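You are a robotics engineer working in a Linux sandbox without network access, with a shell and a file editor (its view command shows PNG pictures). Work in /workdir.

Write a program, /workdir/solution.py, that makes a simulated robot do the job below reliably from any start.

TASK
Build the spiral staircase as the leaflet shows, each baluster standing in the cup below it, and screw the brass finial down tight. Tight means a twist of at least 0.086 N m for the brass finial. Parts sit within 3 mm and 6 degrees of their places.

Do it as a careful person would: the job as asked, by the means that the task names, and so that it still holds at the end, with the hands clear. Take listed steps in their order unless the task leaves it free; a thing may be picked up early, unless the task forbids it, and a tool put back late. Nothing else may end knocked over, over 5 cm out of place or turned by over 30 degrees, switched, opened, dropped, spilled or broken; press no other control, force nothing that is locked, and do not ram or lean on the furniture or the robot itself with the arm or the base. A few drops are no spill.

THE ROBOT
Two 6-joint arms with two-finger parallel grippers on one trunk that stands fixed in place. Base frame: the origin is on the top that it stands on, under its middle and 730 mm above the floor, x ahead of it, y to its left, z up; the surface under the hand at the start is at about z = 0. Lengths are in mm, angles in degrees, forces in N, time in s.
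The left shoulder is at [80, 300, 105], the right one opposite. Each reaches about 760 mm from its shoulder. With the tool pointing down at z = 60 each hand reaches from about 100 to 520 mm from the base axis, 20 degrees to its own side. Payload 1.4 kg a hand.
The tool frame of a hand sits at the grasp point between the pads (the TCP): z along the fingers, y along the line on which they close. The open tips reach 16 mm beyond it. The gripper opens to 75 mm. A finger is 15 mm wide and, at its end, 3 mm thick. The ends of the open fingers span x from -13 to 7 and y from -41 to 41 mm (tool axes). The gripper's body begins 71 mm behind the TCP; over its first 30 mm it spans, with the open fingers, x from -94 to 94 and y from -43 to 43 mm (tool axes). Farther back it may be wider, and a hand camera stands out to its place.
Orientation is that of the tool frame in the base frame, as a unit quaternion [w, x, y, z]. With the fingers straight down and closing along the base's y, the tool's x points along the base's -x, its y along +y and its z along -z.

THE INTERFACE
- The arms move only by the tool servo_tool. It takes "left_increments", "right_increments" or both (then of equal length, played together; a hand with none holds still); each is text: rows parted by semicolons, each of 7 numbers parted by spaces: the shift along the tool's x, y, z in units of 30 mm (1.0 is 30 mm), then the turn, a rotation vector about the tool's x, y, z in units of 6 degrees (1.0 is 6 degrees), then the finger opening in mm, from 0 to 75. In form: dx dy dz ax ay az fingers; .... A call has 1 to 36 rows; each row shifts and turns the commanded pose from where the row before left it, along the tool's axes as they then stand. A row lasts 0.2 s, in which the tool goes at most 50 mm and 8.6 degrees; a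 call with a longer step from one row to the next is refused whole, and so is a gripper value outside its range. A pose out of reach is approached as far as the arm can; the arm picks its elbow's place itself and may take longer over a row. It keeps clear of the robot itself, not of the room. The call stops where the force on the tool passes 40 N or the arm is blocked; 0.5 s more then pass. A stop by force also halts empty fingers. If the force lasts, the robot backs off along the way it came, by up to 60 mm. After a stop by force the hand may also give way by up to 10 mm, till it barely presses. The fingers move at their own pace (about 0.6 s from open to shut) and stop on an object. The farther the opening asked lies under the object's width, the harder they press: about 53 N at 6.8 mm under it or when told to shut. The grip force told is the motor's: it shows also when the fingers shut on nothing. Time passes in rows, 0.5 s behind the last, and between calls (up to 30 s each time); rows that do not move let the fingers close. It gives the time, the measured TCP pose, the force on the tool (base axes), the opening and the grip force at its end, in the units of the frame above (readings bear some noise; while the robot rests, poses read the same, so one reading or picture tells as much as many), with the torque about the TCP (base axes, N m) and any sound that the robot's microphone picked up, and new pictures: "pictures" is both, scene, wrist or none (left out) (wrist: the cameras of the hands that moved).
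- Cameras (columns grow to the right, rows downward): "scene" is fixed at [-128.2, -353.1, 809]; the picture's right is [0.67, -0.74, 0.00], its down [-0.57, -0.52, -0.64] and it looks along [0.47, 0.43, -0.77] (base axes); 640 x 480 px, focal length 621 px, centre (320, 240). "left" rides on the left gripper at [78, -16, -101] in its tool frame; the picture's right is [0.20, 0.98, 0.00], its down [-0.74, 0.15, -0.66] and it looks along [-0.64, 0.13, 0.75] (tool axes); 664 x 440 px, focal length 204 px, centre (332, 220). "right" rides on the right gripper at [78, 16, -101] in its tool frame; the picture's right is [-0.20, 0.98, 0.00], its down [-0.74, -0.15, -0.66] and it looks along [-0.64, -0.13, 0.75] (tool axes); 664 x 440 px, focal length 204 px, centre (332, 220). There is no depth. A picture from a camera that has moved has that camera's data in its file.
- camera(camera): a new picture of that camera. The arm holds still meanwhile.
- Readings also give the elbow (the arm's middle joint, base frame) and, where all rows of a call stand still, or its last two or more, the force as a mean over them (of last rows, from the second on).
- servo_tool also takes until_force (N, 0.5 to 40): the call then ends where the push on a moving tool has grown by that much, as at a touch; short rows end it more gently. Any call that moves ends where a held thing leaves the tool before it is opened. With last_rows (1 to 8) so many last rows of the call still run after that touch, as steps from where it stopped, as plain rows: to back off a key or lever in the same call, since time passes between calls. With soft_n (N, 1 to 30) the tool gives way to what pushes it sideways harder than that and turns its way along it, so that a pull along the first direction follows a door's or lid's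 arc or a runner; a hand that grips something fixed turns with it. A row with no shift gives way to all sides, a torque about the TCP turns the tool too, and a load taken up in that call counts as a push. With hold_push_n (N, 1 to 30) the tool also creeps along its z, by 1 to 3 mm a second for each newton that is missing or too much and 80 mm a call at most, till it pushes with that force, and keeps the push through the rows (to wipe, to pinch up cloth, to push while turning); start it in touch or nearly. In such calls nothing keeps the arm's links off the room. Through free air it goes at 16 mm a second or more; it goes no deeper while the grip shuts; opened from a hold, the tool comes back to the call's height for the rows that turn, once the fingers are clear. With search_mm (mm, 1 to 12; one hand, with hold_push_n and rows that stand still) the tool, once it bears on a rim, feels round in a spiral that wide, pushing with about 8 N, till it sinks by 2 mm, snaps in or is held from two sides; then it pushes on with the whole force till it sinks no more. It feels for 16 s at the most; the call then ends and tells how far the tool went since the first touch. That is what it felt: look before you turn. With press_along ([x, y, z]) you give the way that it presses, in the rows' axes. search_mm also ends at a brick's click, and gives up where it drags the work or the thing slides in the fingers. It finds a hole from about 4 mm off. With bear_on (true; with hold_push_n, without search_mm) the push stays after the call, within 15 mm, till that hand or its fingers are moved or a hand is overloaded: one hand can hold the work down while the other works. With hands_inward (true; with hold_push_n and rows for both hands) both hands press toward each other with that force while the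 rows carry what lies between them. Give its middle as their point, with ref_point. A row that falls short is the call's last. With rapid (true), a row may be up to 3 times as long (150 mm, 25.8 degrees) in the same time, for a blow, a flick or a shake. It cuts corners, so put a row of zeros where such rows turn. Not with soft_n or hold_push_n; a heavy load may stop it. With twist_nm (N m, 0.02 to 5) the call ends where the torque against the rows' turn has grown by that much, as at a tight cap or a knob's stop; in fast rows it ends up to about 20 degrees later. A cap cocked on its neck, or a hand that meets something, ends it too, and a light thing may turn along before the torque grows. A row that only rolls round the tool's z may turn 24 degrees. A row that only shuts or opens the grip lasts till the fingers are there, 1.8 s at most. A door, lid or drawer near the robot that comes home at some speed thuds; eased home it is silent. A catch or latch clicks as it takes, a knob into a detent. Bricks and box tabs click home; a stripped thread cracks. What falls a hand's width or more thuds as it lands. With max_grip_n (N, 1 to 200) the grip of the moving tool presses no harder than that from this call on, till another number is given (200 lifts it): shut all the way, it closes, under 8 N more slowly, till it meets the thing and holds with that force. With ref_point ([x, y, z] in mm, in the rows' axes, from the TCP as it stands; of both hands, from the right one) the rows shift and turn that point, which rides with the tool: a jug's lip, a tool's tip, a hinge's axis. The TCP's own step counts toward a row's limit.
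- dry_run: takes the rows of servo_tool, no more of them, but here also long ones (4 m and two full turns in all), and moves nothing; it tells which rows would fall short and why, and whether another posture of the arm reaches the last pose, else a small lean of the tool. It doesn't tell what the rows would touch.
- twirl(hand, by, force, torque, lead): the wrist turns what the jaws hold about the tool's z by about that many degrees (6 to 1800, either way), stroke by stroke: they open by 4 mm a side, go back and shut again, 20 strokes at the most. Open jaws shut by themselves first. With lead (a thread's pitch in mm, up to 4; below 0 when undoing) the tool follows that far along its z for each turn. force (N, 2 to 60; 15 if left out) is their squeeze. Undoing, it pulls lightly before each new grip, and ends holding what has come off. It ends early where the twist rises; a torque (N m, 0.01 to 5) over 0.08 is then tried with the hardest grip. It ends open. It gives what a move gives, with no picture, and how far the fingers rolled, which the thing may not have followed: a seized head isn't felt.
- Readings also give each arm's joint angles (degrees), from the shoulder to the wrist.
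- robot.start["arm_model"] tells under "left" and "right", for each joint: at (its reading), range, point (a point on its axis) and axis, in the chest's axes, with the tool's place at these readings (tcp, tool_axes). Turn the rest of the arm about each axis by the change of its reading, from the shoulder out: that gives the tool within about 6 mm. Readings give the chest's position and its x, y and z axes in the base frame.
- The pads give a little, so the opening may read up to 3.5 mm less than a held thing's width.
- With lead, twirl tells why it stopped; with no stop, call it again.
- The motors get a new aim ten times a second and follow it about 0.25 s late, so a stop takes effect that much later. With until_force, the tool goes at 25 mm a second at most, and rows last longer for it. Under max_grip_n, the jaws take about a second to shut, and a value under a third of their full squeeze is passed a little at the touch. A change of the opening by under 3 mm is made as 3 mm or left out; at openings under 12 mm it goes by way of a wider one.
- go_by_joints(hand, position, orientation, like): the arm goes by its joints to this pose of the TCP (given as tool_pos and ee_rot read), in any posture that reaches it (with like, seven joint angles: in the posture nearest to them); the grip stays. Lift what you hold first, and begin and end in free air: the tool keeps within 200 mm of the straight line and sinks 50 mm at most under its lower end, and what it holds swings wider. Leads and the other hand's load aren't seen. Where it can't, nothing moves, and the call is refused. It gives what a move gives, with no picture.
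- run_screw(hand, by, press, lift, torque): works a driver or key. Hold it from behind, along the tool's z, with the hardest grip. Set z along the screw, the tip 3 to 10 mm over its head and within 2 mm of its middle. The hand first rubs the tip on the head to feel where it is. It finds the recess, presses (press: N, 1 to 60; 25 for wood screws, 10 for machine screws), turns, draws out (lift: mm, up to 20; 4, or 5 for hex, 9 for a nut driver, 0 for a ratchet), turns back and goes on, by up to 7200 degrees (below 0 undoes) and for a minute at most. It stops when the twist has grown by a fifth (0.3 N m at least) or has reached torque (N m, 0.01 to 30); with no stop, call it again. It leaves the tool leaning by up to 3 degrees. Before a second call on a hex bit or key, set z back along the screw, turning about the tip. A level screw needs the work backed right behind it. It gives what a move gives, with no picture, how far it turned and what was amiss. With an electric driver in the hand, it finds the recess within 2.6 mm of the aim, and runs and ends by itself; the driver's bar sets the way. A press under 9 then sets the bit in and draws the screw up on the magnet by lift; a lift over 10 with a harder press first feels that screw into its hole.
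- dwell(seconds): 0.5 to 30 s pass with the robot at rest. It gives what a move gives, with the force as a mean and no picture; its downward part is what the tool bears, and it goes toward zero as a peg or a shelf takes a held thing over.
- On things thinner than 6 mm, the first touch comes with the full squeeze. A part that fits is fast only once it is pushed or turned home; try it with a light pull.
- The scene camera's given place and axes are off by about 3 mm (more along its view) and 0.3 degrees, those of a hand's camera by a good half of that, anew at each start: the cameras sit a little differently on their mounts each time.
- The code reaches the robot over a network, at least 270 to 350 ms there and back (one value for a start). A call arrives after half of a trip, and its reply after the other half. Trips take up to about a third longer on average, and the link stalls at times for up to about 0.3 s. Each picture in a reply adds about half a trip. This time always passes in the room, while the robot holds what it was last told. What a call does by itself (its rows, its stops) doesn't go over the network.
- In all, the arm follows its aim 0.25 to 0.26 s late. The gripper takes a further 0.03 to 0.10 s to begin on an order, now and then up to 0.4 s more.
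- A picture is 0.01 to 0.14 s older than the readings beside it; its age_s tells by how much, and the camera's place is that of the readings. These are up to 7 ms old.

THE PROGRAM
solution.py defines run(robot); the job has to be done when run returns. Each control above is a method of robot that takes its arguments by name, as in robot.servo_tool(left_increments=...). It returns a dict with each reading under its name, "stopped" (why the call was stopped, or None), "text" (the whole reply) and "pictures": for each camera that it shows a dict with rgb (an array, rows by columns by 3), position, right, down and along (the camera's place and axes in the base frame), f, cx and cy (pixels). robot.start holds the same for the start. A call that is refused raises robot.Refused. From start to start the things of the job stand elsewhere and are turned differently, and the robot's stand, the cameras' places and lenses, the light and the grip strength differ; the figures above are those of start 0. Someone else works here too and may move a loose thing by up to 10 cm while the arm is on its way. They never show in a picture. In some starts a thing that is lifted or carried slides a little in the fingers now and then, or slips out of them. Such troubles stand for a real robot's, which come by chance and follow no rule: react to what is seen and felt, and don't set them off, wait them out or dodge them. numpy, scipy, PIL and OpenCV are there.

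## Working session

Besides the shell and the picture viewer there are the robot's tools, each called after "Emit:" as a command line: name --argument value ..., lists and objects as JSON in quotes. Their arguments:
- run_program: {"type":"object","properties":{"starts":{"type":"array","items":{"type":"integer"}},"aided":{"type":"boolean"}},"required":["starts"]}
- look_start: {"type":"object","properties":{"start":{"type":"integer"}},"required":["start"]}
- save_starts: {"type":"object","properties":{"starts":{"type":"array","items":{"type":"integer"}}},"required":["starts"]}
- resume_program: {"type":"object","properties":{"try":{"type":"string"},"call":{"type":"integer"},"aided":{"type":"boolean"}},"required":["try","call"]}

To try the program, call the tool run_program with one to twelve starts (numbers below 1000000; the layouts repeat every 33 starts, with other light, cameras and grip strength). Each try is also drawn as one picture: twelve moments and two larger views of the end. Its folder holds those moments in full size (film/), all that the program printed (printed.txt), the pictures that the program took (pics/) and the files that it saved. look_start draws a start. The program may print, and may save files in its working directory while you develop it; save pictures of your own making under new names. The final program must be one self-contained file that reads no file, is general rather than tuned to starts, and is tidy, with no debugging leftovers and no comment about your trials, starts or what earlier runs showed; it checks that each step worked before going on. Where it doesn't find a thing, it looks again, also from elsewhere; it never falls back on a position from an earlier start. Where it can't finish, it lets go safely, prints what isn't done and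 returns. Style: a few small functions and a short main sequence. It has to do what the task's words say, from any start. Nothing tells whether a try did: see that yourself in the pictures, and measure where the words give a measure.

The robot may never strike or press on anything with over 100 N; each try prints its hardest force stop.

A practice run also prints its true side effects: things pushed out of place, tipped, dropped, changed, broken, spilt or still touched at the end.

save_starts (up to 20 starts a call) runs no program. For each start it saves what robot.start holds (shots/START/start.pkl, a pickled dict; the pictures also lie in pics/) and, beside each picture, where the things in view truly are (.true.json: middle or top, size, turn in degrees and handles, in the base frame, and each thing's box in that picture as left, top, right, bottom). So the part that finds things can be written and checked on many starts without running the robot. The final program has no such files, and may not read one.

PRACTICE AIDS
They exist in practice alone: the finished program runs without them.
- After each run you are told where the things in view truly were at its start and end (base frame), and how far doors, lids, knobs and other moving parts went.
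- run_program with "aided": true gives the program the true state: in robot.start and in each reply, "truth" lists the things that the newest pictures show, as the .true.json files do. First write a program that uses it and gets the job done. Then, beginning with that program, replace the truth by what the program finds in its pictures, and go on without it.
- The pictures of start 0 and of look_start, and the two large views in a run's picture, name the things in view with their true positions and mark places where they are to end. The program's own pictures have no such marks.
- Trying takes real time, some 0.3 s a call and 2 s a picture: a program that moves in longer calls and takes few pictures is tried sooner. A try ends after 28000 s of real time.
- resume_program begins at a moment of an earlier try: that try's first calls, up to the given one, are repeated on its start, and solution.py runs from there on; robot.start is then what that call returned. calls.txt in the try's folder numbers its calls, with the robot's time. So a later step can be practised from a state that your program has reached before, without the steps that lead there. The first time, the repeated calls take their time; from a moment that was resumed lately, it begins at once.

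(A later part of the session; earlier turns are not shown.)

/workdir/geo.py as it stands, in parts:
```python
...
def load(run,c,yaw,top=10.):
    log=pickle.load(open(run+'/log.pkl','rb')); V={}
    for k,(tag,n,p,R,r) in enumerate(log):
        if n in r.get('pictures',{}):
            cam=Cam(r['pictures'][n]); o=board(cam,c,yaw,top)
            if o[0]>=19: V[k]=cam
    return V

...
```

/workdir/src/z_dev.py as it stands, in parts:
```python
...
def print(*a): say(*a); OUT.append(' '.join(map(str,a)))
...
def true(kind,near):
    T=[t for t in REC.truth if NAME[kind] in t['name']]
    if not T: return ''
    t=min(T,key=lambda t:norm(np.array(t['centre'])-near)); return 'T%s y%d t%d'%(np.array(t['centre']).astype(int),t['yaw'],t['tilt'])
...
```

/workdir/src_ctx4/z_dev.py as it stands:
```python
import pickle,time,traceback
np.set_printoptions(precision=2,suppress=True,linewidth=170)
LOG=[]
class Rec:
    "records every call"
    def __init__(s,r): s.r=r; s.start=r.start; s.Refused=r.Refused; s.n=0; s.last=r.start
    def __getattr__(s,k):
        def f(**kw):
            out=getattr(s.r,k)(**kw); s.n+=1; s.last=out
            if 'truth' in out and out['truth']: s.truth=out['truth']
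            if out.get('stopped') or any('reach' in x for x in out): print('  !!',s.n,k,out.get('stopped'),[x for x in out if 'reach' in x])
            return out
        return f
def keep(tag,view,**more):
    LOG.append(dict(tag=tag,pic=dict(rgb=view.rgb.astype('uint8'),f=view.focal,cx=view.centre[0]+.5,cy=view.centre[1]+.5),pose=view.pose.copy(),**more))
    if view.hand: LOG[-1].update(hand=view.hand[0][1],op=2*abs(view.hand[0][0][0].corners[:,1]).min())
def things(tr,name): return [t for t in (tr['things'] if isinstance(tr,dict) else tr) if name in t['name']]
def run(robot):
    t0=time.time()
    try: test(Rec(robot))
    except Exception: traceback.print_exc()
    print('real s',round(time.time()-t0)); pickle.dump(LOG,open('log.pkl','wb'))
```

```bash
cd /workdir && cat src/c_arm.py src/z_dev.py; cat tmp/sub.py; cat mk.sh
```

```text
# ---------------------------------------------------------------- arms

FRICTION = np.array([0.45, 0.75, 1.0, 1.1, 0.7, 0.7])  # degrees by which each joint trails its command
SHAKE = FRICTION * [1, 1, -1, 1, 1, 1]


def shaken(path, strength=1.2):
    """A path with a light shake, which keeps the joints from sticking."""
    return [*(joints + strength * (-1) ** (i // 2) * SHAKE for i, joints in enumerate(path)), path[-1]]


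class Arm:
    """One arm. Poses are true ones: `bias` corrects the joint readings, `stand` the place of its foot."""

    def __init__(self, robot, name):
        self.robot, self.name, self.side = robot, name, 1 if name == "left" else -1
        self.root = np.array([60, 300 * self.side, 0])
        self.reply, self.opening, self.mishaps = robot.start, 75.0, 0
        self.threaded = False  # whether what it holds is on the pole or in its socket
        self.load = self.hold = None  # the part in the hand, with its pose in the tool's frame, and the grip on it
        self.grasp = np.eye(4)  # that pose as it was first measured
        self.bias, self.stand, self.droop = np.zeros(6), np.eye(4), np.zeros(6)
        self.aim = self.sent = self.reading()
        self.mount = self.given_mount = inv(self.pose()) @ camera_pose(robot.start["pictures"][name])

    def reading(self):
        return np.delete(self.reply[self.name + "_joint angles"], 2)

    def width(self):
        return self.reply[self.name + "_opening"]

    def holding(self):
        return self.hold is not None and max(2, self.hold.width - 4) < self.width() < self.hold.width + 4

    def rehold(self):
        """Counts the grip as a new one if the part has turned in the fingers."""
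        if self.load and norm(rotation(self.hold.pose @ self.load.pose)) > 5:
            self.hold = Grip(inv(self.load.pose), self.hold.width, self.hold.cost)

    def frames(self, joints):
        return [self.stand @ frame for frame in links(self.side, joints + self.bias)]

    def pose(self):
        return self.frames(self.reading())[-1]

    def goal(self):
        return self.frames(self.aim)[-1]

    def lag(self):
        """By how much the tool stays above its goal."""
        return (self.pose() - self.goal())[2, 3]

    def tips(self, pose):
        """How high the fingertips are at a tool pose."""
        return place(pose, hand_solids(self.opening)[0].corners)[:, 2].min()

    def solve(self, poses):
        return inverse(self.side, inv(self.stand) @ poses) - self.bias

    def anchor(self):
        """Ties the robot's commanded pose to the aim kept here."""
        sent = np.clip(self.aim, LOWEST + 0.5, HIGHEST - 0.5)
        pose = forward(self.side, sent)
        with suppress(self.robot.Refused):
            self.reply = self.robot.go_by_joints(hand=self.name, position=pose[:3, 3].tolist(), orientation=quaternion_of(pose))
            self.sent, self.droop = sent, np.zeros(6)

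    def follow(self, path, **options):
        """Moves through joint positions, one to a row unless they lie too far apart for that."""
        stops = np.clip(np.array(path) - self.droop, LOWEST + 0.5, HIGHEST - 0.5)
        stops = [stop for start, end in zip([self.sent, *stops], stops) for stop in self.swing(start, end, 49, 8.5)]
        for first in range(0, len(stops), 36):
            sent = stops[first:first + 36]
            poses = forward(self.side, [self.sent, *sent])
            rows = [[*step[:3, 3] / 30, *rotation(step) / 6, self.opening] for step in inv(poses[:-1]) @ poses[1:]]
            text = ";".join(" ".join(f"{value:.6f}" for value in row) for row in rows)
            try:
                self.reply = self.robot.servo_tool(**{self.name + "_increments": text}, **options)
            except self.robot.Refused as refusal:
                raise Trouble(f"the {self.name} arm refuses a move: {refusal}") from refusal
            self.aim, self.sent = sent[-1] + self.droop, sent[-1]
            if self.reply["stopped"] or any("reach" in key for key in self.reply):
                self.aim = self.sent = self.reading()
                raise Trouble(f"the {self.name} arm was stopped: {self.reply['stopped'] or 'out of reach'}")
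            if self.load and not self.holding():
                raise Trouble(f"the {self.load.kind.name} has slipped from the {self.name} hand")

    def swing(self, start, end, step=35.0, angle=7.0):
        """The rows of a straight way in joint space."""
        for count in range(1, 200):
            path = np.linspace(start, end, count + 1)
            poses = forward(self.side, path)
            if all(norm(move[:3, 3]) <= step and norm(rotation(move)) <= angle for move in inv(poses[:-1]) @ poses[1:]):
                break
        return list(path[1:])

    def checked(self, path):
        if slack(np.array(path)).min() < -1.5:
            raise Trouble(f"the {self.name} arm cannot reach a pose")
        return list(path)

    def rows(self, poses):
        return self.checked(self.solve(poses))

    def line(self, pose, step=10.0, angle=4.0):
        """The rows of a straight way in space."""
        return self.rows(between(self.goal(), pose, step, angle))

    def settle(self, path=(), strength=1.5):
        """Follows the path, then frees the joints from their friction with a fading shake."""
        end = path[-1] if len(path) else self.aim
        sizes = np.repeat(np.linspace(strength, 0.6, 6) * (-1) ** np.arange(6), 2)
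        self.follow([*path, *(end + size * SHAKE for size in sizes), end])

    def tremble(self, path, strength=1.2):
        self.settle(shaken(path, strength), strength)

    def trim(self, tolerance=2.0):
        """Makes up for the sag of the joints, in free air."""
        for _ in range(2):
            if norm((self.pose() - self.goal())[:3, 3]) > tolerance:
                self.droop = np.clip(self.droop + 0.7 * (self.reading() - self.aim), -1.5, 1.5)
                self.settle()

    def reach(self, pose, tolerance=2.0):
        """Goes straight to a pose through free air."""
        start = self.goal()
        self.settle(self.line(pose))
        if norm((self.pose() - pose)[:3, 3]) > 16:
            self.settle(self.line(start))
            raise Trouble(f"something is in the way of the {self.name} hand")
        self.trim(tolerance)

    def grip(self, opening, force=200):
        self.opening = opening
        self.follow([self.aim], max_grip_n=force)

    def look(self):
        view = View(self.robot.camera(camera=self.name)["pictures"][self.name])
        view.arm, view.joints, view.opening = self, self.reading(), round(self.width())
        return self.place_view(view)

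    def place_view(self, view):
        pose = self.frames(view.joints)[-1]
        view.pose, view.hand = pose @ self.mount, [(hand_solids(view.opening), pose)]
        return view


def calibrate(arm, sightings, bases):
    """Corrects an arm's model by its (joints, base in the camera, index into bases) sightings.

    The first pose of the base stays as it is. Gives the others refined, and how badly it all agrees."""
    joints, seen, indices = (np.array(column) for column in zip(*sightings))
    doubt = np.r_[np.repeat([2.5, 1.5, 0.2, 20, 1], [6, 3, 3, 3, 2]), np.tile([30, 30, 2, 1, 1, 10], len(bases) - 1)]

    def apply(x):
        arm.bias, arm.mount = x[:6].copy(), arm.given_mount @ shift(*x[6:9]) @ turn(*x[9:12])
        arm.stand = shift(*x[12:15]) @ about(arm.root, turn(*x[15:17]))
        return np.array([bases[0], *(base @ shift(*by[:3]) @ turn(*by[3:]) for base, by in zip(bases[1:], x[17:].reshape(-1, 6)))])

    def misses(x):
        poses = apply(x)[indices] @ inv(arm.mount @ seen)
        return np.r_[np.ravel(arm.solve(poses) - joints) / 0.15, x / doubt]

    fit = least_squares(misses, 0 * doubt, loss="soft_l1", x_scale=doubt, max_nfev=40)
    return list(apply(fit.x)), fit.cost




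# ======== development only
import pickle,time,traceback,base64,builtins
np.set_printoptions(precision=1,suppress=True,linewidth=200)
LOG=[]; TXT=open('log.txt','w'); KINDS=dict(tread=TREAD,landing=LANDING,sleeve=SLEEVE,newel=NEWEL,finial=FINIAL,base=BASE); NAME={v:k for k,v in KINDS.items()}
class Rec:
    def __init__(s,r): s.r=r; s.start=r.start; s.Refused=r.Refused; s.n=0; s.last=r.start; s.truth=[]
    def __getattr__(s,k):
        def f(**kw):
            out=getattr(s.r,k)(**kw); s.n+=1; s.last=out if 'time_s' in out else s.last
            if out.get('truth'): t=out['truth']; s.truth=[x for x in (t['things'] if isinstance(t,dict) else t) if any(w in x['name'] for w in KINDS)]
            odd={x:out[x] for x in out if not x.startswith(('left_','right_','chest','time','text','stopped','pictures','truth','arm_model','taken','stops so','left j','right j')) or 'reach' in x}
            if out.get('stopped') or odd: say('  !!',k,str(out.get('stopped'))[:90],str(odd)[:150])
            return out
        return f
def say(*a): builtins.print('%4d %5.0f'%(REC.n,REC.last.get('time_s',0)),*a,file=TXT,flush=True)
def print(*a): say(*a); OUT.append(' '.join(map(str,a)))
OUT=[]
def gname(g):
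    h=g.held; return '~'*(h is not g)+'%s%.0f/%.0f'%('h' if h.width==17.7 else 'e' if h.width==28.4 else 'b' if h.cost else '',bearing(h.pose[:3,1])-90,np.degrees(np.arctan2(-h.pose[2,0],-h.pose[2,2])))
def brief(x):
    if isinstance(x,Part): return '%s@%s'%(NAME[x.kind],x.pose[:3,3].round())
    if isinstance(x,Grip): return gname(x)
    if isinstance(x,(Arm,Kind)): return x.name
    if isinstance(x,np.ndarray): return str(x[:3,3]) if x.shape==(4,4) else str(x) if x.size<7 else '..'
    if isinstance(x,(tuple,list)): return '('+' '.join(map(brief,x))+')' if len(x)<5 else '..'
    if isinstance(x,(float,np.floating)): return '%.1f'%x
    return '' if isinstance(x,(Room,Plan,View)) else str(x)
def spy(name,before=True,after=None):
    f=globals()[name]
    def g(*a,**k):
        if before: say(name,*map(brief,a))
        r=f(*a,**k)
        if after: after(r,*a)
        return r
    globals()[name]=g
_look=Arm.look
def look(arm):
    v=_look(arm); v.n=(REC.n,arm.name); LOG.append(dict(tag='view',n=v.n,pose=v.pose,hand=v.hand[0][1],op=v.opening,q=v.joints,truth=REC.truth)); return v
Arm.look=look
_settle=Arm.settle
def settle(arm,*a,**k):
    _settle(arm,*a,**k); LOG.append(dict(tag='rest',n=REC.n,arm=arm.name,aim=arm.aim,sent=arm.sent,q=arm.reading(),lag=(arm.pose()-arm.goal())[:3,3],load=bool(arm.load)))
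Arm.settle=settle
_follow=Arm.follow; LAGS=[]
def follow(arm,path,**k):
    _follow(arm,path,**k)
    if len(path)<=5 and len(path)>1: LAGS.append('%.0f'%(arm.pose()-arm.goal())[2,3])
Arm.follow=follow
spy('lower',False,lambda r,room,seat,way:(say('   lags',*LAGS,'way',way[[0,-1]].round().tolist()),LAGS.clear()))
SHARES=[]
def traced(r,view,solids,pose,doubt,reach=0,others=()):
    if hasattr(view,'n'):
        k=next((n for n,x in KINDS.items() if x.solids is solids or x.at_rest is solids or x.seated is solids),'rod'); SHARES.append('%s%s%.2f'%(view.n[1][0].upper(),k[0],r[1]))
        LOG.append(dict(tag='trace',n=view.n,kind=k,prior=pose,fit=r[0],share=r[1],vpose=view.pose,hand=view.hand[0][1],op=view.opening,len=-solids[0].corners[:,2].min()))
spy('trace',False,traced)
def shares(): s=' '.join(SHARES[-4:]); SHARES.clear(); return s
def lag(arm): return 'lag%s'%(arm.pose()-arm.goal())[:3,3]
def inhand(arm): d=arm.hold.pose@arm.load.pose; return 'hand%s%s w%.1f'%(d[:3,3],rotation(d),arm.width())
def true(kind,near):
    T=[t for t in REC.truth if NAME[kind] in t['name']]
    if not T: return ''
    t=min(T,key=lambda t:norm(np.array(t['centre'])-near)); return 'T%s y%d t%d'%(np.array(t['centre']).astype(int),t['yaw'],t['tilt'])
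CEN={TREAD:(29.5,6.4,36.5),LANDING:(29.5,21,36.5),SLEEVE:(0,0,28),NEWEL:(0,0,34),FINIAL:(0,0,17),BASE:(0,0,95)}
def versus(kind,pose): c=place(pose,CEN[kind]); return '%s %s y%.0f %s'%(NAME[kind],c,bearing(pose[:3,0]),true(kind,c))
for _n in ('put_down','restage','thread','lower','set_home','set_aside','touch_down','search','relocate','tighten','steady','study'): spy(_n)
spy('take',True,lambda r,room,arm,*a:say('   took',inhand(arm),shares()))
spy('refit',False,lambda r,room,arm,part,*a:say('   refit',r,versus(part.kind,part.pose),lag(arm),shares()))
spy('sight_load',False,lambda r,room,*a:say('   sight',(inv(r[0])@room.left.pose()@room.left.load.pose)[:3,3],'a%.1f'%r[1][2],inhand(room.left),lag(room.left),shares(),'base',room.base[:2,3],true(BASE,0)))
spy('accept',False,lambda r,room,part,seat:say('   accept',part not in room.loose,(inv(seat)@part.pose)[:3,3],rotation(inv(seat)@part.pose),versus(part.kind,part.pose),shares()))
spy('find_axis',False,lambda r,room:say('   axis gap %.1f'%r,versus(FINIAL,room.built[-1].pose),true(BASE,0),shares()))
spy('stroke',False,lambda r,arm,poses,*a:say('   stroke',len(poses),r,lag(arm)))
spy('find_parts',False,lambda r,room,*a:say('   found; missing',[k.name for k in set(ORDER) if room.missing(k)>0]))
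def surveyed(r,room):
    say('walls',np.array([*(w[0][3] for w in room.walls),room.walls[1][1][3]]),'base',room.base[:3,3],'%.0f'%bearing(room.base[:3,0]))
    for a in room.arms: say(a.name,a.bias,a.stand[:3,3],rotation(a.stand))
    REC.truth=list({tuple(t['centre']):t for e in LOG if e['tag']=='view' for t in e['truth']}.values())
    for p in room.parts: say('   ',versus(p.kind,p.pose))
spy('survey',False,surveyed)
def freeze(room):
    part=lambda p:p and (NAME[p.kind],p.pose.copy(),p.lost)
    arms=[{**{k:v for k,v in a.__dict__.items() if k not in('robot','reply','load','hold')},'load':part(a.load),'hold':a.load and (a.load.kind.grips.index(a.hold) if a.hold in a.load.kind.grips else (a.hold.pose,a.hold.width,a.hold.cost))} for a in room.arms]
    return pickle.dumps(dict(arms=arms,loose=[part(p) for p in room.loose],built=[part(p) for p in room.built],walls=room.walls,n=REC.n))
def thaw(robot,blob):
    S=pickle.loads(blob); part=lambda p:p and Part(KINDS[p[0]],p[1],p[2]); room=Room.__new__(Room); room.robot=robot; room.dice=np.random.default_rng(0); room.failures=Counter(); room.shunned=[]; room.margin=3; arms=[]
    for d in S['arms']:
        a=Arm.__new__(Arm); a.mishaps=0; a.threaded=False; a.__dict__.update(d); a.robot=robot; a.reply=robot.start; a.load=part(d['load']); a.grasp=d.get('grasp',a.load and a.load.pose); a.hold=a.load and (Grip(*d['hold']) if isinstance(d['hold'],tuple) else a.load.kind.grips[d['hold']]); arms.append(a)
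    room.left,room.right=room.arms=tuple(arms); room.loose=[part(p) for p in S['loose']]; room.built=[part(p) for p in S['built']]; room.walls=S['walls']; robot.n=S['n']; return room
_attempt=attempt
class Enough(Exception): pass
LIMIT=99; TROUBLES=99
def attempt(room,step,*a):
    LOG.append(dict(tag='state',n=REC.n,blob=freeze(room))); say('STEP',len(room.built),*map(brief,a),'cpu %.0f mem %d'%(time.process_time(),__import__('resource').getrusage(0).ru_maxrss/1e3)); ROOM[:]=[room]
    if len(room.built)>LIMIT or sum(o.startswith('Trouble') for o in OUT)>=TROUBLES: raise Enough
    return _attempt(room,step,*a)
_run=run; ROOM=[]; STATE=None
def run(robot):
    global REC
    t0=time.time(); REC=Rec(robot)
    try:
        if STATE: build(thaw(REC,base64.b64decode(STATE)))
        else: _run(REC)
    except Enough: pass
    except Exception: say(traceback.format_exc()); OUT.append(traceback.format_exc()[-150:])
    builtins.print('built',len(ROOM[0].built)-1 if ROOM else None,'real',round(time.time()-t0),'troubles',sum(o.startswith('Trouble') for o in OUT),OUT[-1:]); pickle.dump(LOG,open('log.pkl','wb'))
def stack(tag):
    T=sorted([t for t in REC.truth if t['centre'][2]>45],key=lambda t:t['centre'][2]); b=[t for t in T if 'base' in t['name']]
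    if b: say('   STACK',tag,b[0]['centre'][:2],b[0]['yaw'],*('%s%d:%d/%d'%(t['name'].split()[-1][0],t['centre'][2],wrap(t['yaw']-b[0]['yaw']+75-30*round((t['centre'][2]-50)/17)) if 'stair' in t['name'] else t['yaw'],t['tilt']) for t in T if t is not b[0]))
for _n in ('find_axis','untwist'): spy(_n,False,lambda r,*a,_n=_n:stack(_n))
def sub(f,a,b,n=1):
    f='/workdir/src/'+f if '/' not in f else f
    s=open(f).read(); assert s.count(a)==n,(f,a,s.count(a)); open(f,'w').write(s.replace(a,b))
#!/bin/sh
# ./mk.sh final | ./mk.sh 'LIMIT=3;TROUBLES=2' [RUN CALL]
cd /workdir
if [ "$1" = final ]; then cat src/[a-y]_*.py > solution.py; else cat src/[a-z]_*.py > solution.py; echo "$1" >> solution.py; fi
if [ -n "$2" ]; then python - "$2" "$3" >> solution.py <<'PY'
import pickle,glob,sys,base64
e=[e for e in pickle.load(open(glob.glob('/workdir/runs/%s*'%sys.argv[1])[0]+'/log.pkl','rb')) if e['tag']=='state' and e['n']==int(sys.argv[2])][0]
print('STATE=%r'%base64.b64encode(e['blob']))
PY
fi
python -m py_compile solution.py && wc -l solution.py
```

```bash
cd /workdir && cat src/b_zparts.py; cat tmp/s51.py; cat dev.py | head -80
```

```text
# ---------------------------------------------------------------- the parts (origin: bottom of the bore) and the hand

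REACH, RISE, PITCH = 61.0, 17.0, 30.0  # from the pole to a baluster; height and angle from one tread to the next
KNOB, RAIL_END = (REACH, 0, 70.6), (55.8, -24.7, 57.1)
LANDING_POSTS = (0, 26.8, 53.6, 80.6)
FIRST_CUP, SOCKET = -75.0, -108.0  # bearings on the base


def plate(last):
    angles = np.linspace(-4, last, 6)
    return Solid([(polar(68, a, z), polar(2, a, z)) for a in angles for z in (13, RISE)])


def baluster(angle):
    foot = polar(REACH, angle, 0)
    return [post(foot, 1.73, RISE, 72), ball(foot + [0, 0, 73.4], 2.4, GREEN)]


def string(start, end, radius, spacing=7):
    """Beads (x, y, z, radius) along a line."""
    count = round(norm(np.subtract(end, start)) / spacing) + 1
    return np.c_[np.linspace(start, end, count), np.full(count, radius)]


def plate_beads(last):
    return [*((*polar(r, a, 15), 6) for r in (30, 47, 62) for a in np.linspace(8, last - 5, round(r * last / 700))),
            *((*polar(18, a, 15), 3) for a in np.linspace(0, last - 4, 5))]


class Grip:
    """A way to take a part: the tool's pose in the part's frame, the part's width there, and how unwelcome it is.

    Once the fingers have closed it counts as its `held` grip: a slanted one turns the part, a round part has no front."""

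    def __init__(self, pose, width, cost, held=None, play=16):
        self.pose, self.width, self.cost, self.held, self.opening = pose, width, cost, held or self, round(width + play)


def grips(point, headings, leans, width, back=0, cost=0, slant=None):
    square = [Grip(tool(point, heading, lean) @ shift(z=-back), width, cost) for heading in headings for lean in leans]
    return square + [Grip(about(point, turn(*side * np.array(slant))) @ grip.pose, width, cost + 50, grip, 28)
                     for grip in square if slant for side in (-1, -0.5, 0.5, 1)]


def round_grips(height, width, leans, back=0):
    """The grips on a round part: from all sides as it stands, and from above as it lies."""
    standing = grips((0, 0, height), [0], leans, width, back)
    return [*standing, *(Grip(turn(z=a) @ grip.pose, width, 0, grip) for grip in standing for a in range(20, 360, 20)),
            *grips((0, 0, height), [0], range(60, 136, 15), width, 7, 10, slant=(36, 0, 0)),
            *grips((0, 0, height), [180], range(-135, -44, 15), width, 7, 20, slant=(36, 0, 0))]


class Kind:
    """A sort of part: solids for fitting its outline, beads for finding it and for keeping clear of it.

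    ups: the directions that may point up as it lies on the table, the handiest first."""

    def __init__(self, name, height, solids, beads, more_beads=(), ups=((-1, 0, 0),), grips=(), holder=(), crown=()):
        self.name, self.height, self.solids, self.colour, self.grips = name, height, solids, solids[0].colour, grips
        self.skeleton, self.beads = np.vstack(beads), np.vstack([*beads, *more_beads])
        self.corners = np.vstack([solid.corners for solid in solids])
        self.at_rest, self.seated = [*solids, *holder], [*solids, *crown]  # with what shows close by before and after the job
        self.round = not self.beads[:, :2].any()
        self.share = 0.55 if self.colour == BRASS else 0.62  # of its outline that has to show for it to count as found
        self.proud = 7.0 if self.colour == BRASS else 0.0  # how far over its seat it stands until it is screwed down
        self.rests = [self.resting(np.array(up, float)) for up in [(0, 0, 1), *ups]]

    def resting(self, up):
        """The pose in which it lies on the table with a direction up and its first bead over the origin."""
        pose = upright(up)
        return shift(*-place(pose, self.beads[0])[:2], -place(pose, self.corners)[:, 2].min()) @ pose


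STEP = [post((0, 0, 0), 8.85, 0, RISE), box((8, 54.9), (-1.5, 1.5), (1.3, 13), GREEN),
        post((REACH, 0, 0), 1.73, 1.5, 13), bar(KNOB, RAIL_END, 1.46), *baluster(0)]
STEP_BEADS = [(0, 0, 8.5, 10.5), string((18, 0, 6), (48, 0, 6), 5, 10),
              string((REACH, 0, 24), (REACH, 0, 73), 2.5), string(KNOB, RAIL_END, 2)[1:]]
STEP_GRIPS = [*grips((REACH, 0, 34), range(-200, -34, 15), (50, 58, 68), 3.5, back=10, cost=15),
              *grips((0, 0, 11), (*range(-30, 61, 15), *range(150, 241, 15)), (-20, 0, 20, 40, 56, 62), 17.7, back=9, cost=15)]
SPARE_GRIPS = [*grips((58.4, -12.4, 60), (-12, 168), range(-20, 61, 10), 28.4, cost=30),  # where it has fallen or lies in a corner
               *(grip for z in (40, 52) for side in (1, -1)
                 for grip in grips((REACH, 0, z), range(0, 360, 15), side * np.r_[38, 30:151:15], 3.5, back=10, cost=60))]
RAILS = [(polar(REACH, a, 70.2), polar(REACH, b, 70.2)) for a, b in zip(LANDING_POSTS, LANDING_POSTS[1:])]
LEANS = (40, 50, 60, 70, 35, 20, 5, -10, -25)

TREAD = Kind("tread", RISE, [*STEP, plate(34.5), post(polar(REACH, PITCH, 0), 4.55, RISE, 20.3)],
             STEP_BEADS, plate_beads(34.5), [(-6, -30, 95), (-12, 92, 38), (59, 38, -71), (40, -75, -52)],
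             [*grips(polar(REACH, -3.5, 62), (78, -102), LEANS, 3.5, slant=(0, 0, 36)), *STEP_GRIPS])
LANDING = Kind("landing", RISE, [*STEP, plate(86), *(bar(*ends, 1.46) for ends in RAILS),
                                 *(solid for angle in LANDING_POSTS[1:] for solid in baluster(angle))],
               [*STEP_BEADS, *(string(*ends, 2)[1:-1] for ends in RAILS),
                *(string(polar(REACH, a, 24), polar(REACH, a, 73), 2.5) for a in LANDING_POSTS[1:])],
               plate_beads(86), [(-5, -19, 98), (-12, 92, 38), (98, -20, -7), (-84, -53, -8), (59, 46, -67)],
               [*grips(polar(REACH, 77, 62), (157, -23), LEANS, 3.5, slant=(0, 0, 36)),
                *(grip for a in LANDING_POSTS[:3] for grip in grips(polar(59.5, a, 62), (a + 90, a - 90), LEANS, 6)),
                *STEP_GRIPS])
SLEEVE = Kind("sleeve", 56, [post((0, 0, 0), 6.5, 0, 56)], [string((0, 0, 6), (0, 0, 51), 7)],
              grips=round_grips(42, 13, (40, 50, 20)), crown=[post((0, 0, 0), 2.8, 56, 68, BRASS)])
NEWEL = Kind("newel post", 68, [post((0, 0, 0), 3.45, 10, 57), post((0, 0, 0), 2.45, 0, 10), ball((0, 0, 63.3), 4.3, BRASS)],
             [string((0, 0, 16), (0, 0, 58), 4.5)], [(0, 0, 4, 4.5), (0, 0, 65, 5)],
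             grips=round_grips(44, 7, (30, 40, 20)), holder=[post((0, 0, 0), 7, -1, 15, None)])
FINIAL = Kind("finial", 34, [post((0, 0, 0), 8.3, 0, 17, BRASS), ball((0, 0, 26.6), 7.4, BRASS)],
              [string((0, 0, 5), (0, 0, 27), 9)],
              grips=[*round_grips(10, 16.6, (45,), 7),
                     *(Grip(turn(y=-90) @ grip.pose, 34, 40) for grip in grips((17, 0, 0), (90, -90), range(-20, 50, 15), 34, 7))])
BASE = Kind("base", 0, [post(polar(REACH, SOCKET, 0), 6, 0, 10), post(polar(REACH, FIRST_CUP, 0), 4.4, 0, 3.5)],
            [string((0, 0, 0), (0, 0, POLE - 3), 4),
             *(string((x, -66, -12), (x, 66, -12), 15, 22) for x in range(-66, 67, 22))])
ORDER = [NEWEL, *[TREAD] * 7, LANDING, SLEEVE, FINIAL]


class Part:
    """A part and its pose; `lost` if it has to be looked for."""

    def __init__(self, kind, pose, lost=False):
        self.kind, self.pose, self.lost = kind, pose, lost

    def beads(self):
        return place(self.pose, self.kind.beads)

    def middle(self):
        return place(self.pose, self.kind.skeleton[:, :3]).mean(0)

    def side(self):
        """The number of the rest that it lies in: more than 1 if a tread or the landing has fallen over."""
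        return 1 if self.kind.round else 1 + int(np.argmax([rest[2, :3] @ self.pose[2, :3] for rest in self.kind.rests[1:]]))

    def lying(self):
        return self.kind.round and abs(self.pose[2, 2]) < 0.7

    def topple(self):
        """Tips it over its lowest corner into the nearest rest."""
        rest, corners = self.kind.rests[self.side()], place(self.pose, self.kind.corners)
        self.pose = about(corners[corners[:, 2].argmin()], upright(self.pose[:3, :3] @ rest[2, :3])) @ self.pose
        self.pose[2, 3] = rest[2, 3]


@lru_cache(maxsize=None)
def hand_solids(opening):
    """The fingers and the gripper's body, in the tool's frame."""
    sections = [(16, -6, 0, 3), (-12, -24, 0, 8), (-45, -50, 3, 22), (-71, -72, 3, 25)]
    fingers = [Solid([(x, side * (opening / 2 + y), z) for z, back, inner, outer in sections
                      for x in (back, 7) for y in (inner, outer)]) for side in (1, -1)]
    half = max(45, opening / 2 + 26)
    body = Solid([(x, y, z) for x, front in ((-96, -58), (9, -69)) for y in (-half, half) for z in (front, -97)])
    return [*fingers, body, post((-44, 0, 0), 32, -135, -95, None)]


import sys; sys.argv=sys.argv[:1]
exec(open('tmp/plan.py').read())
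R=Run('041_start30'); room=R.room(0); V=R.views(room,0,144)
tr=true_room(30); P=[p for p in tr.loose if p.kind is TREAD and p.pose[0,3]>500][0].pose; P=shift(-8,2,-2)@P; sk=place(P,TREAD.skeleton[:,:3])
print('presence',presence(V,sk,GREEN).round(2),presence(V,sk,GREEN).mean())
pl=spots(V,room.base[:2,3],450,TREAD,10); out=np.min([plane_gaps(np.pad(pl,((0,0),(0,1)))[:,None],w) for w in room.walls],0)>0; ok=out&~taken(room,pl)
print(len(pl),ok.sum(),[(i,pl[i].round(),out[i],ok[:i].sum()) for i in np.argsort(norm(pl-P[:3,3],axis=1))[:3]],P[:3,3])
g,s=match(room,V,TREAD,[*P[:2,3],2],TREAD.rests[:2]); print(s,g[:3,3],bearing(g[:3,0]),verify(V,TREAD,g)[1],verify(V,TREAD,P)[1])
W=sorted(V,key=lambda v:-v.marks_at(sk)[:,FREE].mean()**3/norm(v.eye-P[:3,3]))[:8]
sheet([tile(v,[(sk,RED)],320,pad=2.5,label='%s %.0f'%(v.n,norm(v.eye-P[:3,3]))) for v in W],4)
import sys,glob,pickle,json,time
from PIL import Image
for _f in sorted(glob.glob('/workdir/src/[a-y]_*.py')): exec(compile(open(_f).read(),_f,'exec'))
np.set_printoptions(precision=2,suppress=True,linewidth=180)
def truth(s): 
    return json.load(open(f'/workdir/shots/{s}/pics/000_scene.true.json'))['things']
def tile(view,marks,S=400,box=None,label='',pad=1.25,gamma=.7):
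    "marks: list of (world points or pixels, colour)"
    U=[(view.project(m) if m.shape[-1]==3 else m,c) for m,c in marks]
    if box is None:
        u=U[0][0]; lo,hi=np.clip(u.min(0),0,None),np.minimum(u.max(0),view.rgb.shape[1::-1]); w=max((hi-lo).max(),10)*pad+6; o=(lo+hi)/2-w/2
    else: o=np.array(box[:2],float); w=box[2]
    z=S/w
    im=cv2.warpAffine(np.float32(view.rgb),np.array([[z,0,-o[0]*z],[0,z,-o[1]*z]]),(S,S),flags=cv2.INTER_CUBIC)/255.
    im=np.ascontiguousarray((np.clip(im/max(np.percentile(im,99),.1),0,1)**gamma*255).astype('uint8'))
    for u,c in U:
        if c is not None:
            for p in np.clip((u-o)*z,-99,9999): cv2.circle(im,(int(round(p[0])),int(round(p[1]))),1,c,-1)
    if view.focal<300: im=np.ascontiguousarray(im[::-1,::-1])
    cv2.putText(im,str(label),(4,14),0,.5,(0,0,255),1); return im
def sheet(tiles,cols=4,name='/workdir/tmp/a.png'):
    tiles=list(tiles); cols=min(cols,len(tiles))
    while len(tiles)%cols: tiles.append(tiles[0]*0)
    Image.fromarray(np.vstack([np.hstack(tiles[i:i+cols]) for i in range(0,len(tiles),cols)])).save(name)
def contour(view,shape,pose,others=()): return place(pose,outline(view.eye,shape,pose,[*others,*view.hand])[0])
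RED=(255,0,0); CYAN=(0,255,255); YEL=(255,255,0)
def logs(run):
    L=pickle.load(open(glob.glob('/workdir/runs/%s*'%run)[0]+'/log.pkl','rb'))
    for e in L:
        if 'pic' in e: e['view']=View(e['pic'],e['pose'],[(hand_solids(e['op']),e['hand'])] if 'hand' in e else ())
    return L
def ortho(view,x0=-100,x1=750,y0=-400,y1=850,res=1.,z=0):
    X,Y=np.meshgrid(np.arange(x1,x0,-res),np.arange(y1,y0,-res),indexing='ij'); P=np.dstack([X,Y,0*X+z]); u=view.project(P)
    im=sample(view.rgb,u); im[((P-view.eye)@view.pose[:3,2]<10)]=0; im=np.ascontiguousarray(im.astype('uint8'))
    for x in range(int(np.ceil(x0/100))*100,x1,100): cv2.line(im,(0,int((x1-x)/res)),(9999,int((x1-x)/res)),(0,255,255),1); cv2.putText(im,str(x),(2,int((x1-x)/res)-2),0,.4,(255,0,0),1)
    for y in range(int(np.ceil(y0/100))*100,y1,100): cv2.line(im,(int((y1-y)/res),0),(int((y1-y)/res),9999),(0,255,255),1); cv2.putText(im,str(y),(int((y1-y)/res)+2,12),0,.4,(255,0,0),1)
    return im
def views(s):
    E,tb=pickle.load(open('/workdir/tmp/views_%d.pkl'%s,'rb'))
    for e in E: e['view']=View(e['pic'],e['pose'],[(hand_solids(round(e['op'])),e['hand'])] if 'hand' in e else ())
    return E,tb
KINDS=dict(tread=TREAD,landing=LANDING,sleeve=SLEEVE,newel=NEWEL,finial=FINIAL,base=BASE)
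class Run:
    "a run of the dev build: its log and pictures"
    def __init__(s,name):
        s.dir=glob.glob('/workdir/runs/%s'%name)[0]; s.L=pickle.load(open(s.dir+'/log.pkl','rb')); s.V={e['n']:e for e in s.L if e['tag']=='view'}; s.T=[e for e in s.L if e['tag']=='trace']; s.files=dict(zip(list(s.V)[::-1],sorted((f[:-4] for f in glob.glob(s.dir+'/pics/*t.png')),key=lambda f:-int(f.split('/')[-1].split('_')[0]))))
    def pic(s,n):
        f=s.files[n]; assert f.endswith(n[1]); p=json.load(open(f+'.json')); p['rgb']=np.array(Image.open(f+'.png').convert('RGB')); return p
    def view(s,n):
        e=s.V[n]; v=View(s.pic(n),e['pose'],[(hand_solids(e['op']),e['hand'])]); v.n=n; v.joints=e['q']; v.opening=e['op']; return v
    def room(s,n=None):
        e=[e for e in s.L if e['tag']=='state' and (n is None or e['n']>=n)][0]; S=pickle.loads(e['blob']); part=lambda p:p and Part(KINDS[p[0]],p[1],p[2]); room=Room.__new__(Room); room.dice=np.random.default_rng(0); room.margin=3; room.failures=Counter(); room.shunned=[]; arms=[]
        for d in S['arms']:
            a=Arm.__new__(Arm); a.threaded=False; a.mishaps=0; a.__dict__.update(d); a.load=part(d['load']); a.grasp=d.get('grasp',a.load and a.load.pose); a.hold=a.load and (Grip(*d['hold']) if isinstance(d['hold'],tuple) else a.load.kind.grips[d['hold']]); arms.append(a)
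        room.left,room.right=room.arms=tuple(arms); room.loose=[part(p) for p in S['loose']]; room.built=[part(p) for p in S['built']]; room.walls=S['walls']; room.mast=MAST; room.n=e['n']; return room
    def views(s,room,lo=0,hi=None):
        out=[]
        for n in s.V:
            if lo<=n[0]<=(room.n if hi is None else hi): v=s.view(n); v.arm=room.arms[n[1]=='right']; out.append(v.arm.place_view(v))
        return out
    def show(s,calls,S=320,cols=4,pad=1.5):
        out=[]
        for n in [n for n in s.V if n[0] in calls]:
            v=s.view(n); T=[e for e in s.T if e['n']==n][-3:]; M=[]
            for e in T:
                v.pose=e['vpose']; so=[post((0,0,0),2.7,-e['len'],0,BRASS)] if e['kind']=='rod' else KINDS[e['kind']].solids
                M+=[(contour(v,so,e['fit']),RED),(contour(v,so,e['prior'])[::3],CYAN)]
            out.append(tile(v,[(np.vstack([m for m,_ in M]),None),*M],S,label='%d%s %s'%(n[0],n[1][0],' '.join('%.2f'%e['share'] for e in T)),pad=pad) if M else tile(v,[],S,box=(0,-112,664),label=n))
        sheet(out,cols)
```

```bash
cd /workdir && grep -n "walls" runs/041_start*/log.txt | cut -c1-150; sed -n 1,40p tmp/plan.py | cut -c1-220
```

```text
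runs/041_start0/log.txt:4:  86   219 walls [458.  517.9 517.9 200.  208.  350.  -39. ] base [372.9 126.7  14. ] -83
runs/041_start1/log.txt:4:  81   200 walls [ 758.   512.4  512.4 -104.   -96.    46.   246. ] base [376.4 420.2  14. ] 90
runs/041_start22/log.txt:4:  86   211 walls [458. 516. 516. 192. 200. 342. -60.] base [356.  111.4  14. ] -84
runs/041_start23/log.txt:4:  76   184 walls [458.  511.3 511.3 196.  204.  346.  -18. ] base [402.3 140.6  14. ] 173
runs/041_start26/log.txt:4:  83   206 walls [454. 478. 478. 196. 204. 346. -22.] base [312.  115.2  14. ] -167
runs/041_start27/log.txt:4:  85   208 walls [654.  530.3 530.3  -8.    0.  142.   88. ] base [358.3 333.   14. ] -83
runs/041_start28/log.txt:4:  77   196 walls [450. 520. 520. 204. 212. 354. -65.] base [417. 138.  14.] 86
runs/041_start29/log.txt:8: 130   395 walls [450.  523.1 523.1 200.  208.  350.  -68. ] base [375.1 125.8  14. ] -89
runs/041_start30/log.txt:8: 144   449 walls [562.  522.8 522.8  88.   96.  238.    8. ] base [347.8 250.5  14. ] -89
runs/041_start31/log.txt:4:  80   199 walls [454.  523.9 523.9 196.  204.  346.  -40. ] base [390.9 118.9  14. ] -100
runs/041_start32/log.txt:4:  82   200 walls [650.  523.4 523.4   4.   12.  154.  111. ] base [405.4 311.5  14. ] -94
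runs/041_start6/log.txt:5:  99   285 walls [458.  538.4 538.4 192.  200.  342.    3. ] base [384.4 144.4  14. ] -88
exec(open('dev.py').read())
CEN={'stair tread':(TREAD,(29.5,6.4,36.5)),'stair landing':(LANDING,(29.5,21,36.5)),'pole sleeve':(SLEEVE,(0,0,28)),'newel post':(NEWEL,(0,0,34)),'brass finial':(FINIAL,(0,0,17))}
def alltruth(s):
    T={}
    for f in glob.glob(f'shots/{s}/pics/*.true.json'):
        for t in json.load(open(f))['things']: T[t['name'],tuple(t['centre'])]=t
    return list(T.values())
def true_room(s):
    class R: start=pickle.load(open(f'shots/{s}/start.pkl','rb'))
    room=Room(R); T=alltruth(s); b=[t for t in T if t['name']=='tiled stair base'][0]
    room.built=[Part(BASE,shift(*b['centre'][:2],DECK)@turn(z=b['yaw']))]
    sl=[t for t in T if 'sleeve' in t['name'] or 'newel' in t['name']]
    x0,y0=(sl[0]['centre'][0],sl[0]['centre'][1]+50*('newel' in sl[0]['name'])) if sl else (242,{6:120,25:320}[s])
    for t in T:
        if t['name'] in CEN:
            k,c=CEN[t['name']]
            if k.round: P=turn(z=t['yaw'] if k is not FINIAL else (s*97)%360)@turn(y=t['tilt'])
            else:
                r=rotation(k.rests[1]); P=turn(*unit(r)*t['tilt']); P=turn(z=t['yaw']-bearing(P[:3,0]))@P
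            room.loose.append(Part(k,shift(*t['centre'])@P@shift(*-np.array(c))))
    e=y0-322; room.walls=[[(0,-1,0,y0+345)],[(-1,0,.2,x0+283),(0,-1,0,y0-140),(0,0,1,-275)],[(0,1,0,-(e-15)),(0,0,1,-88),(-1,0,0,x0+160)],[(-1,0,.2,x0+283),(0,1,0,-(e-25))],[(0,1,0,-e),(0,0,1,-20),(-1,0,0,x0-30)],[(0,1,0
    for a in room.arms: a.aim=a.solve(tool(a.root+polar(180,20*a.side*(a.side<0),250),20*a.side*(a.side<0),35))
    return room
def gname(g): return '~'*(g.held is not g)+gname0(g.held)
def gname0(g): return '%s%.0f/%.0f'%('h' if g.width==17.7 else 'e' if g.width==28.4 else 'b' if g.cost else '',bearing(-g.pose[:3,0]) if abs(g.pose[2,2])>.99 else bearing(g.pose[:3,1])-90,np.degrees(np.arctan2(-g.pose[2,
if __name__=='__main__' and len(sys.argv)>1:
  for s in map(int,sys.argv[1:]):
    room=true_room(s); t0=time.time(); out=[]
    for kind in (NEWEL,*[TREAD]*7,LANDING,SLEEVE,FINIAL):
        parts=[p for p in room.loose if p.kind is kind]; note=''; pick=0
        for i in range(3*bool(parts)):
            pick=move=None
            for room.margin in MARGINS:
                plan=Plan(room,kind,room.parts); pick=plan.best_pick(parts)
                if pick: break
                move=plan.possible() and plan.best_restaging(parts)
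                if move: break
            if room.margin<3: note+=' m%d'%room.margin
            if pick or not move: break
            arm,part,g,pose=move; note+=' S%s(%s)'%(arm.name[0],gname(g)); part.pose=pose
```

```bash
cd /workdir && python - <<'E'
import json
for s in (30,0,32):
    T=json.load(open(f'/workdir/shots/{s}/pics/000_scene.true.json'))['things']
    print(s)
    for t in T:
        print('  ',t['name'][:50],t.get('centre') or t.get('top'),t.get('size'),t.get('yaw'))
E
```

```text
30
   tiled stair base [348.0, 243.0, 109.0] [156.0, 156.0, 218.0] -87.0
   stair tread [296.0, 72.0, 41.0] [77.0, 65.0, 73.0] 106.0
   stair tread [270.0, -29.0, 42.0] [77.0, 65.0, 73.0] -90.0
   stair tread [120.0, 194.0, 35.0] [77.0, 65.0, 73.0] 6.0
   stair tread [362.0, -29.0, 42.0] [77.0, 65.0, 73.0] -90.0
   stair tread [454.0, 68.0, 42.0] [77.0, 65.0, 73.0] -90.0
   stair tread [551.0, -86.0, 35.0] [77.0, 65.0, 73.0] 92.0
   stair tread [152.0, 413.0, 35.0] [77.0, 65.0, 73.0] -26.0
   stair landing [312.0, 416.0, 38.0] [77.0, 94.0, 73.0] 68.0
   pole sleeve [242.0, 220.0, 33.0] [13.0, 13.0, 56.0] -90.0
   brass finial [184.0, 290.0, 9.0] [18.0, 18.0, 34.0] -71.0
   glazed side panel [433.0, -194.0, 45.0] [140.0, 4.0, 80.0] -90.0
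   glazed side panel [471.0, -194.0, 45.0] [140.0, 4.0, 80.0] -90.0
   crested ridge [445.0, -390.0, 21.0] [168.0, 4.0, 32.0] -90.0
   cactus house footing [320.0, -390.0, 56.0] [184.0, 136.0, 112.0] -90.0
   glazed roof panel [352.0, -182.0, 9.0] [164.0, 62.0, 17.0] -90.0
0
   tiled stair base [373.0, 125.0, 109.0] [156.0, 156.0, 218.0] -83.0
   stair tread [270.0, -32.0, 42.0] [77.0, 65.0, 73.0] -90.0
   stair tread [245.0, -138.0, 38.0] [77.0, 65.0, 73.0] -1.0
   stair tread [362.0, -32.0, 42.0] [77.0, 65.0, 73.0] -90.0
   stair tread [110.0, -76.0, 35.0] [77.0, 65.0, 73.0] 100.0
   stair tread [454.0, -32.0, 42.0] [77.0, 65.0, 73.0] -90.0
   stair tread [606.0, -128.0, 35.0] [77.0, 65.0, 73.0] 47.0
   stair tread [419.0, 306.0, 36.0] [77.0, 65.0, 73.0] -98.0
   stair landing [109.0, 94.0, 33.0] [77.0, 94.0, 73.0] 107.0
   pole sleeve [242.0, 120.0, 33.0] [13.0, 13.0, 56.0] -90.0
   newel post [242.0, 70.0, 39.0] [9.0, 9.0, 68.0] -90.0
   brass finial [240.0, 227.0, 12.0] [18.0, 18.0, 34.0] -90.0
   glazed side panel [433.0, -294.0, 45.0] [140.0, 4.0, 80.0] -90.0
   glazed side panel [471.0, -294.0, 45.0] [140.0, 4.0, 80.0] -90.0
   glazed roof panel [352.0, -282.0, 9.0] [164.0, 62.0, 17.0] -90.0
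   glazed roof panel [260.0, -282.0, 9.0] [164.0, 62.0, 17.0] -90.0
32
   tiled stair base [398.0, 315.0, 109.0] [156.0, 156.0, 218.0] -94.0
   stair tread [256.0, 160.0, 39.0] [77.0, 65.0, 73.0] 156.0
   stair tread [146.0, 63.0, 35.0] [77.0, 65.0, 73.0] 105.0
   stair tread [147.0, 188.0, 35.0] [77.0, 65.0, 73.0] -39.0
   stair tread [362.0, 71.0, 42.0] [77.0, 65.0, 73.0] -90.0
   stair tread [454.0, 168.0, 42.0] [77.0, 65.0, 73.0] -90.0
   stair tread [543.0, 0.0, 35.0] [77.0, 65.0, 73.0] -172.0
   stair tread [151.0, 441.0, 35.0] [77.0, 65.0, 73.0] -78.0
   stair landing [435.0, 545.0, 33.0] [77.0, 94.0, 73.0] -82.0
   pole sleeve [242.0, 320.0, 33.0] [13.0, 13.0, 56.0] -90.0
   newel post [242.0, 270.0, 39.0] [9.0, 9.0, 68.0] -90.0
   brass finial [360.0, 460.0, 14.0] [18.0, 18.0, 34.0] 142.0
   crested ridge [445.0, -290.0, 21.0] [168.0, 4.0, 32.0] -90.0
   cactus house footing [320.0, -290.0, 56.0] [184.0, 136.0, 112.0] -90.0
   door gable [435.0, -454.0, 74.0] [127.0, 4.0, 139.0] 0.0
   glazed side panel [433.0, -94.0, 45.0] [140.0, 4.0, 80.0] -90.0
```

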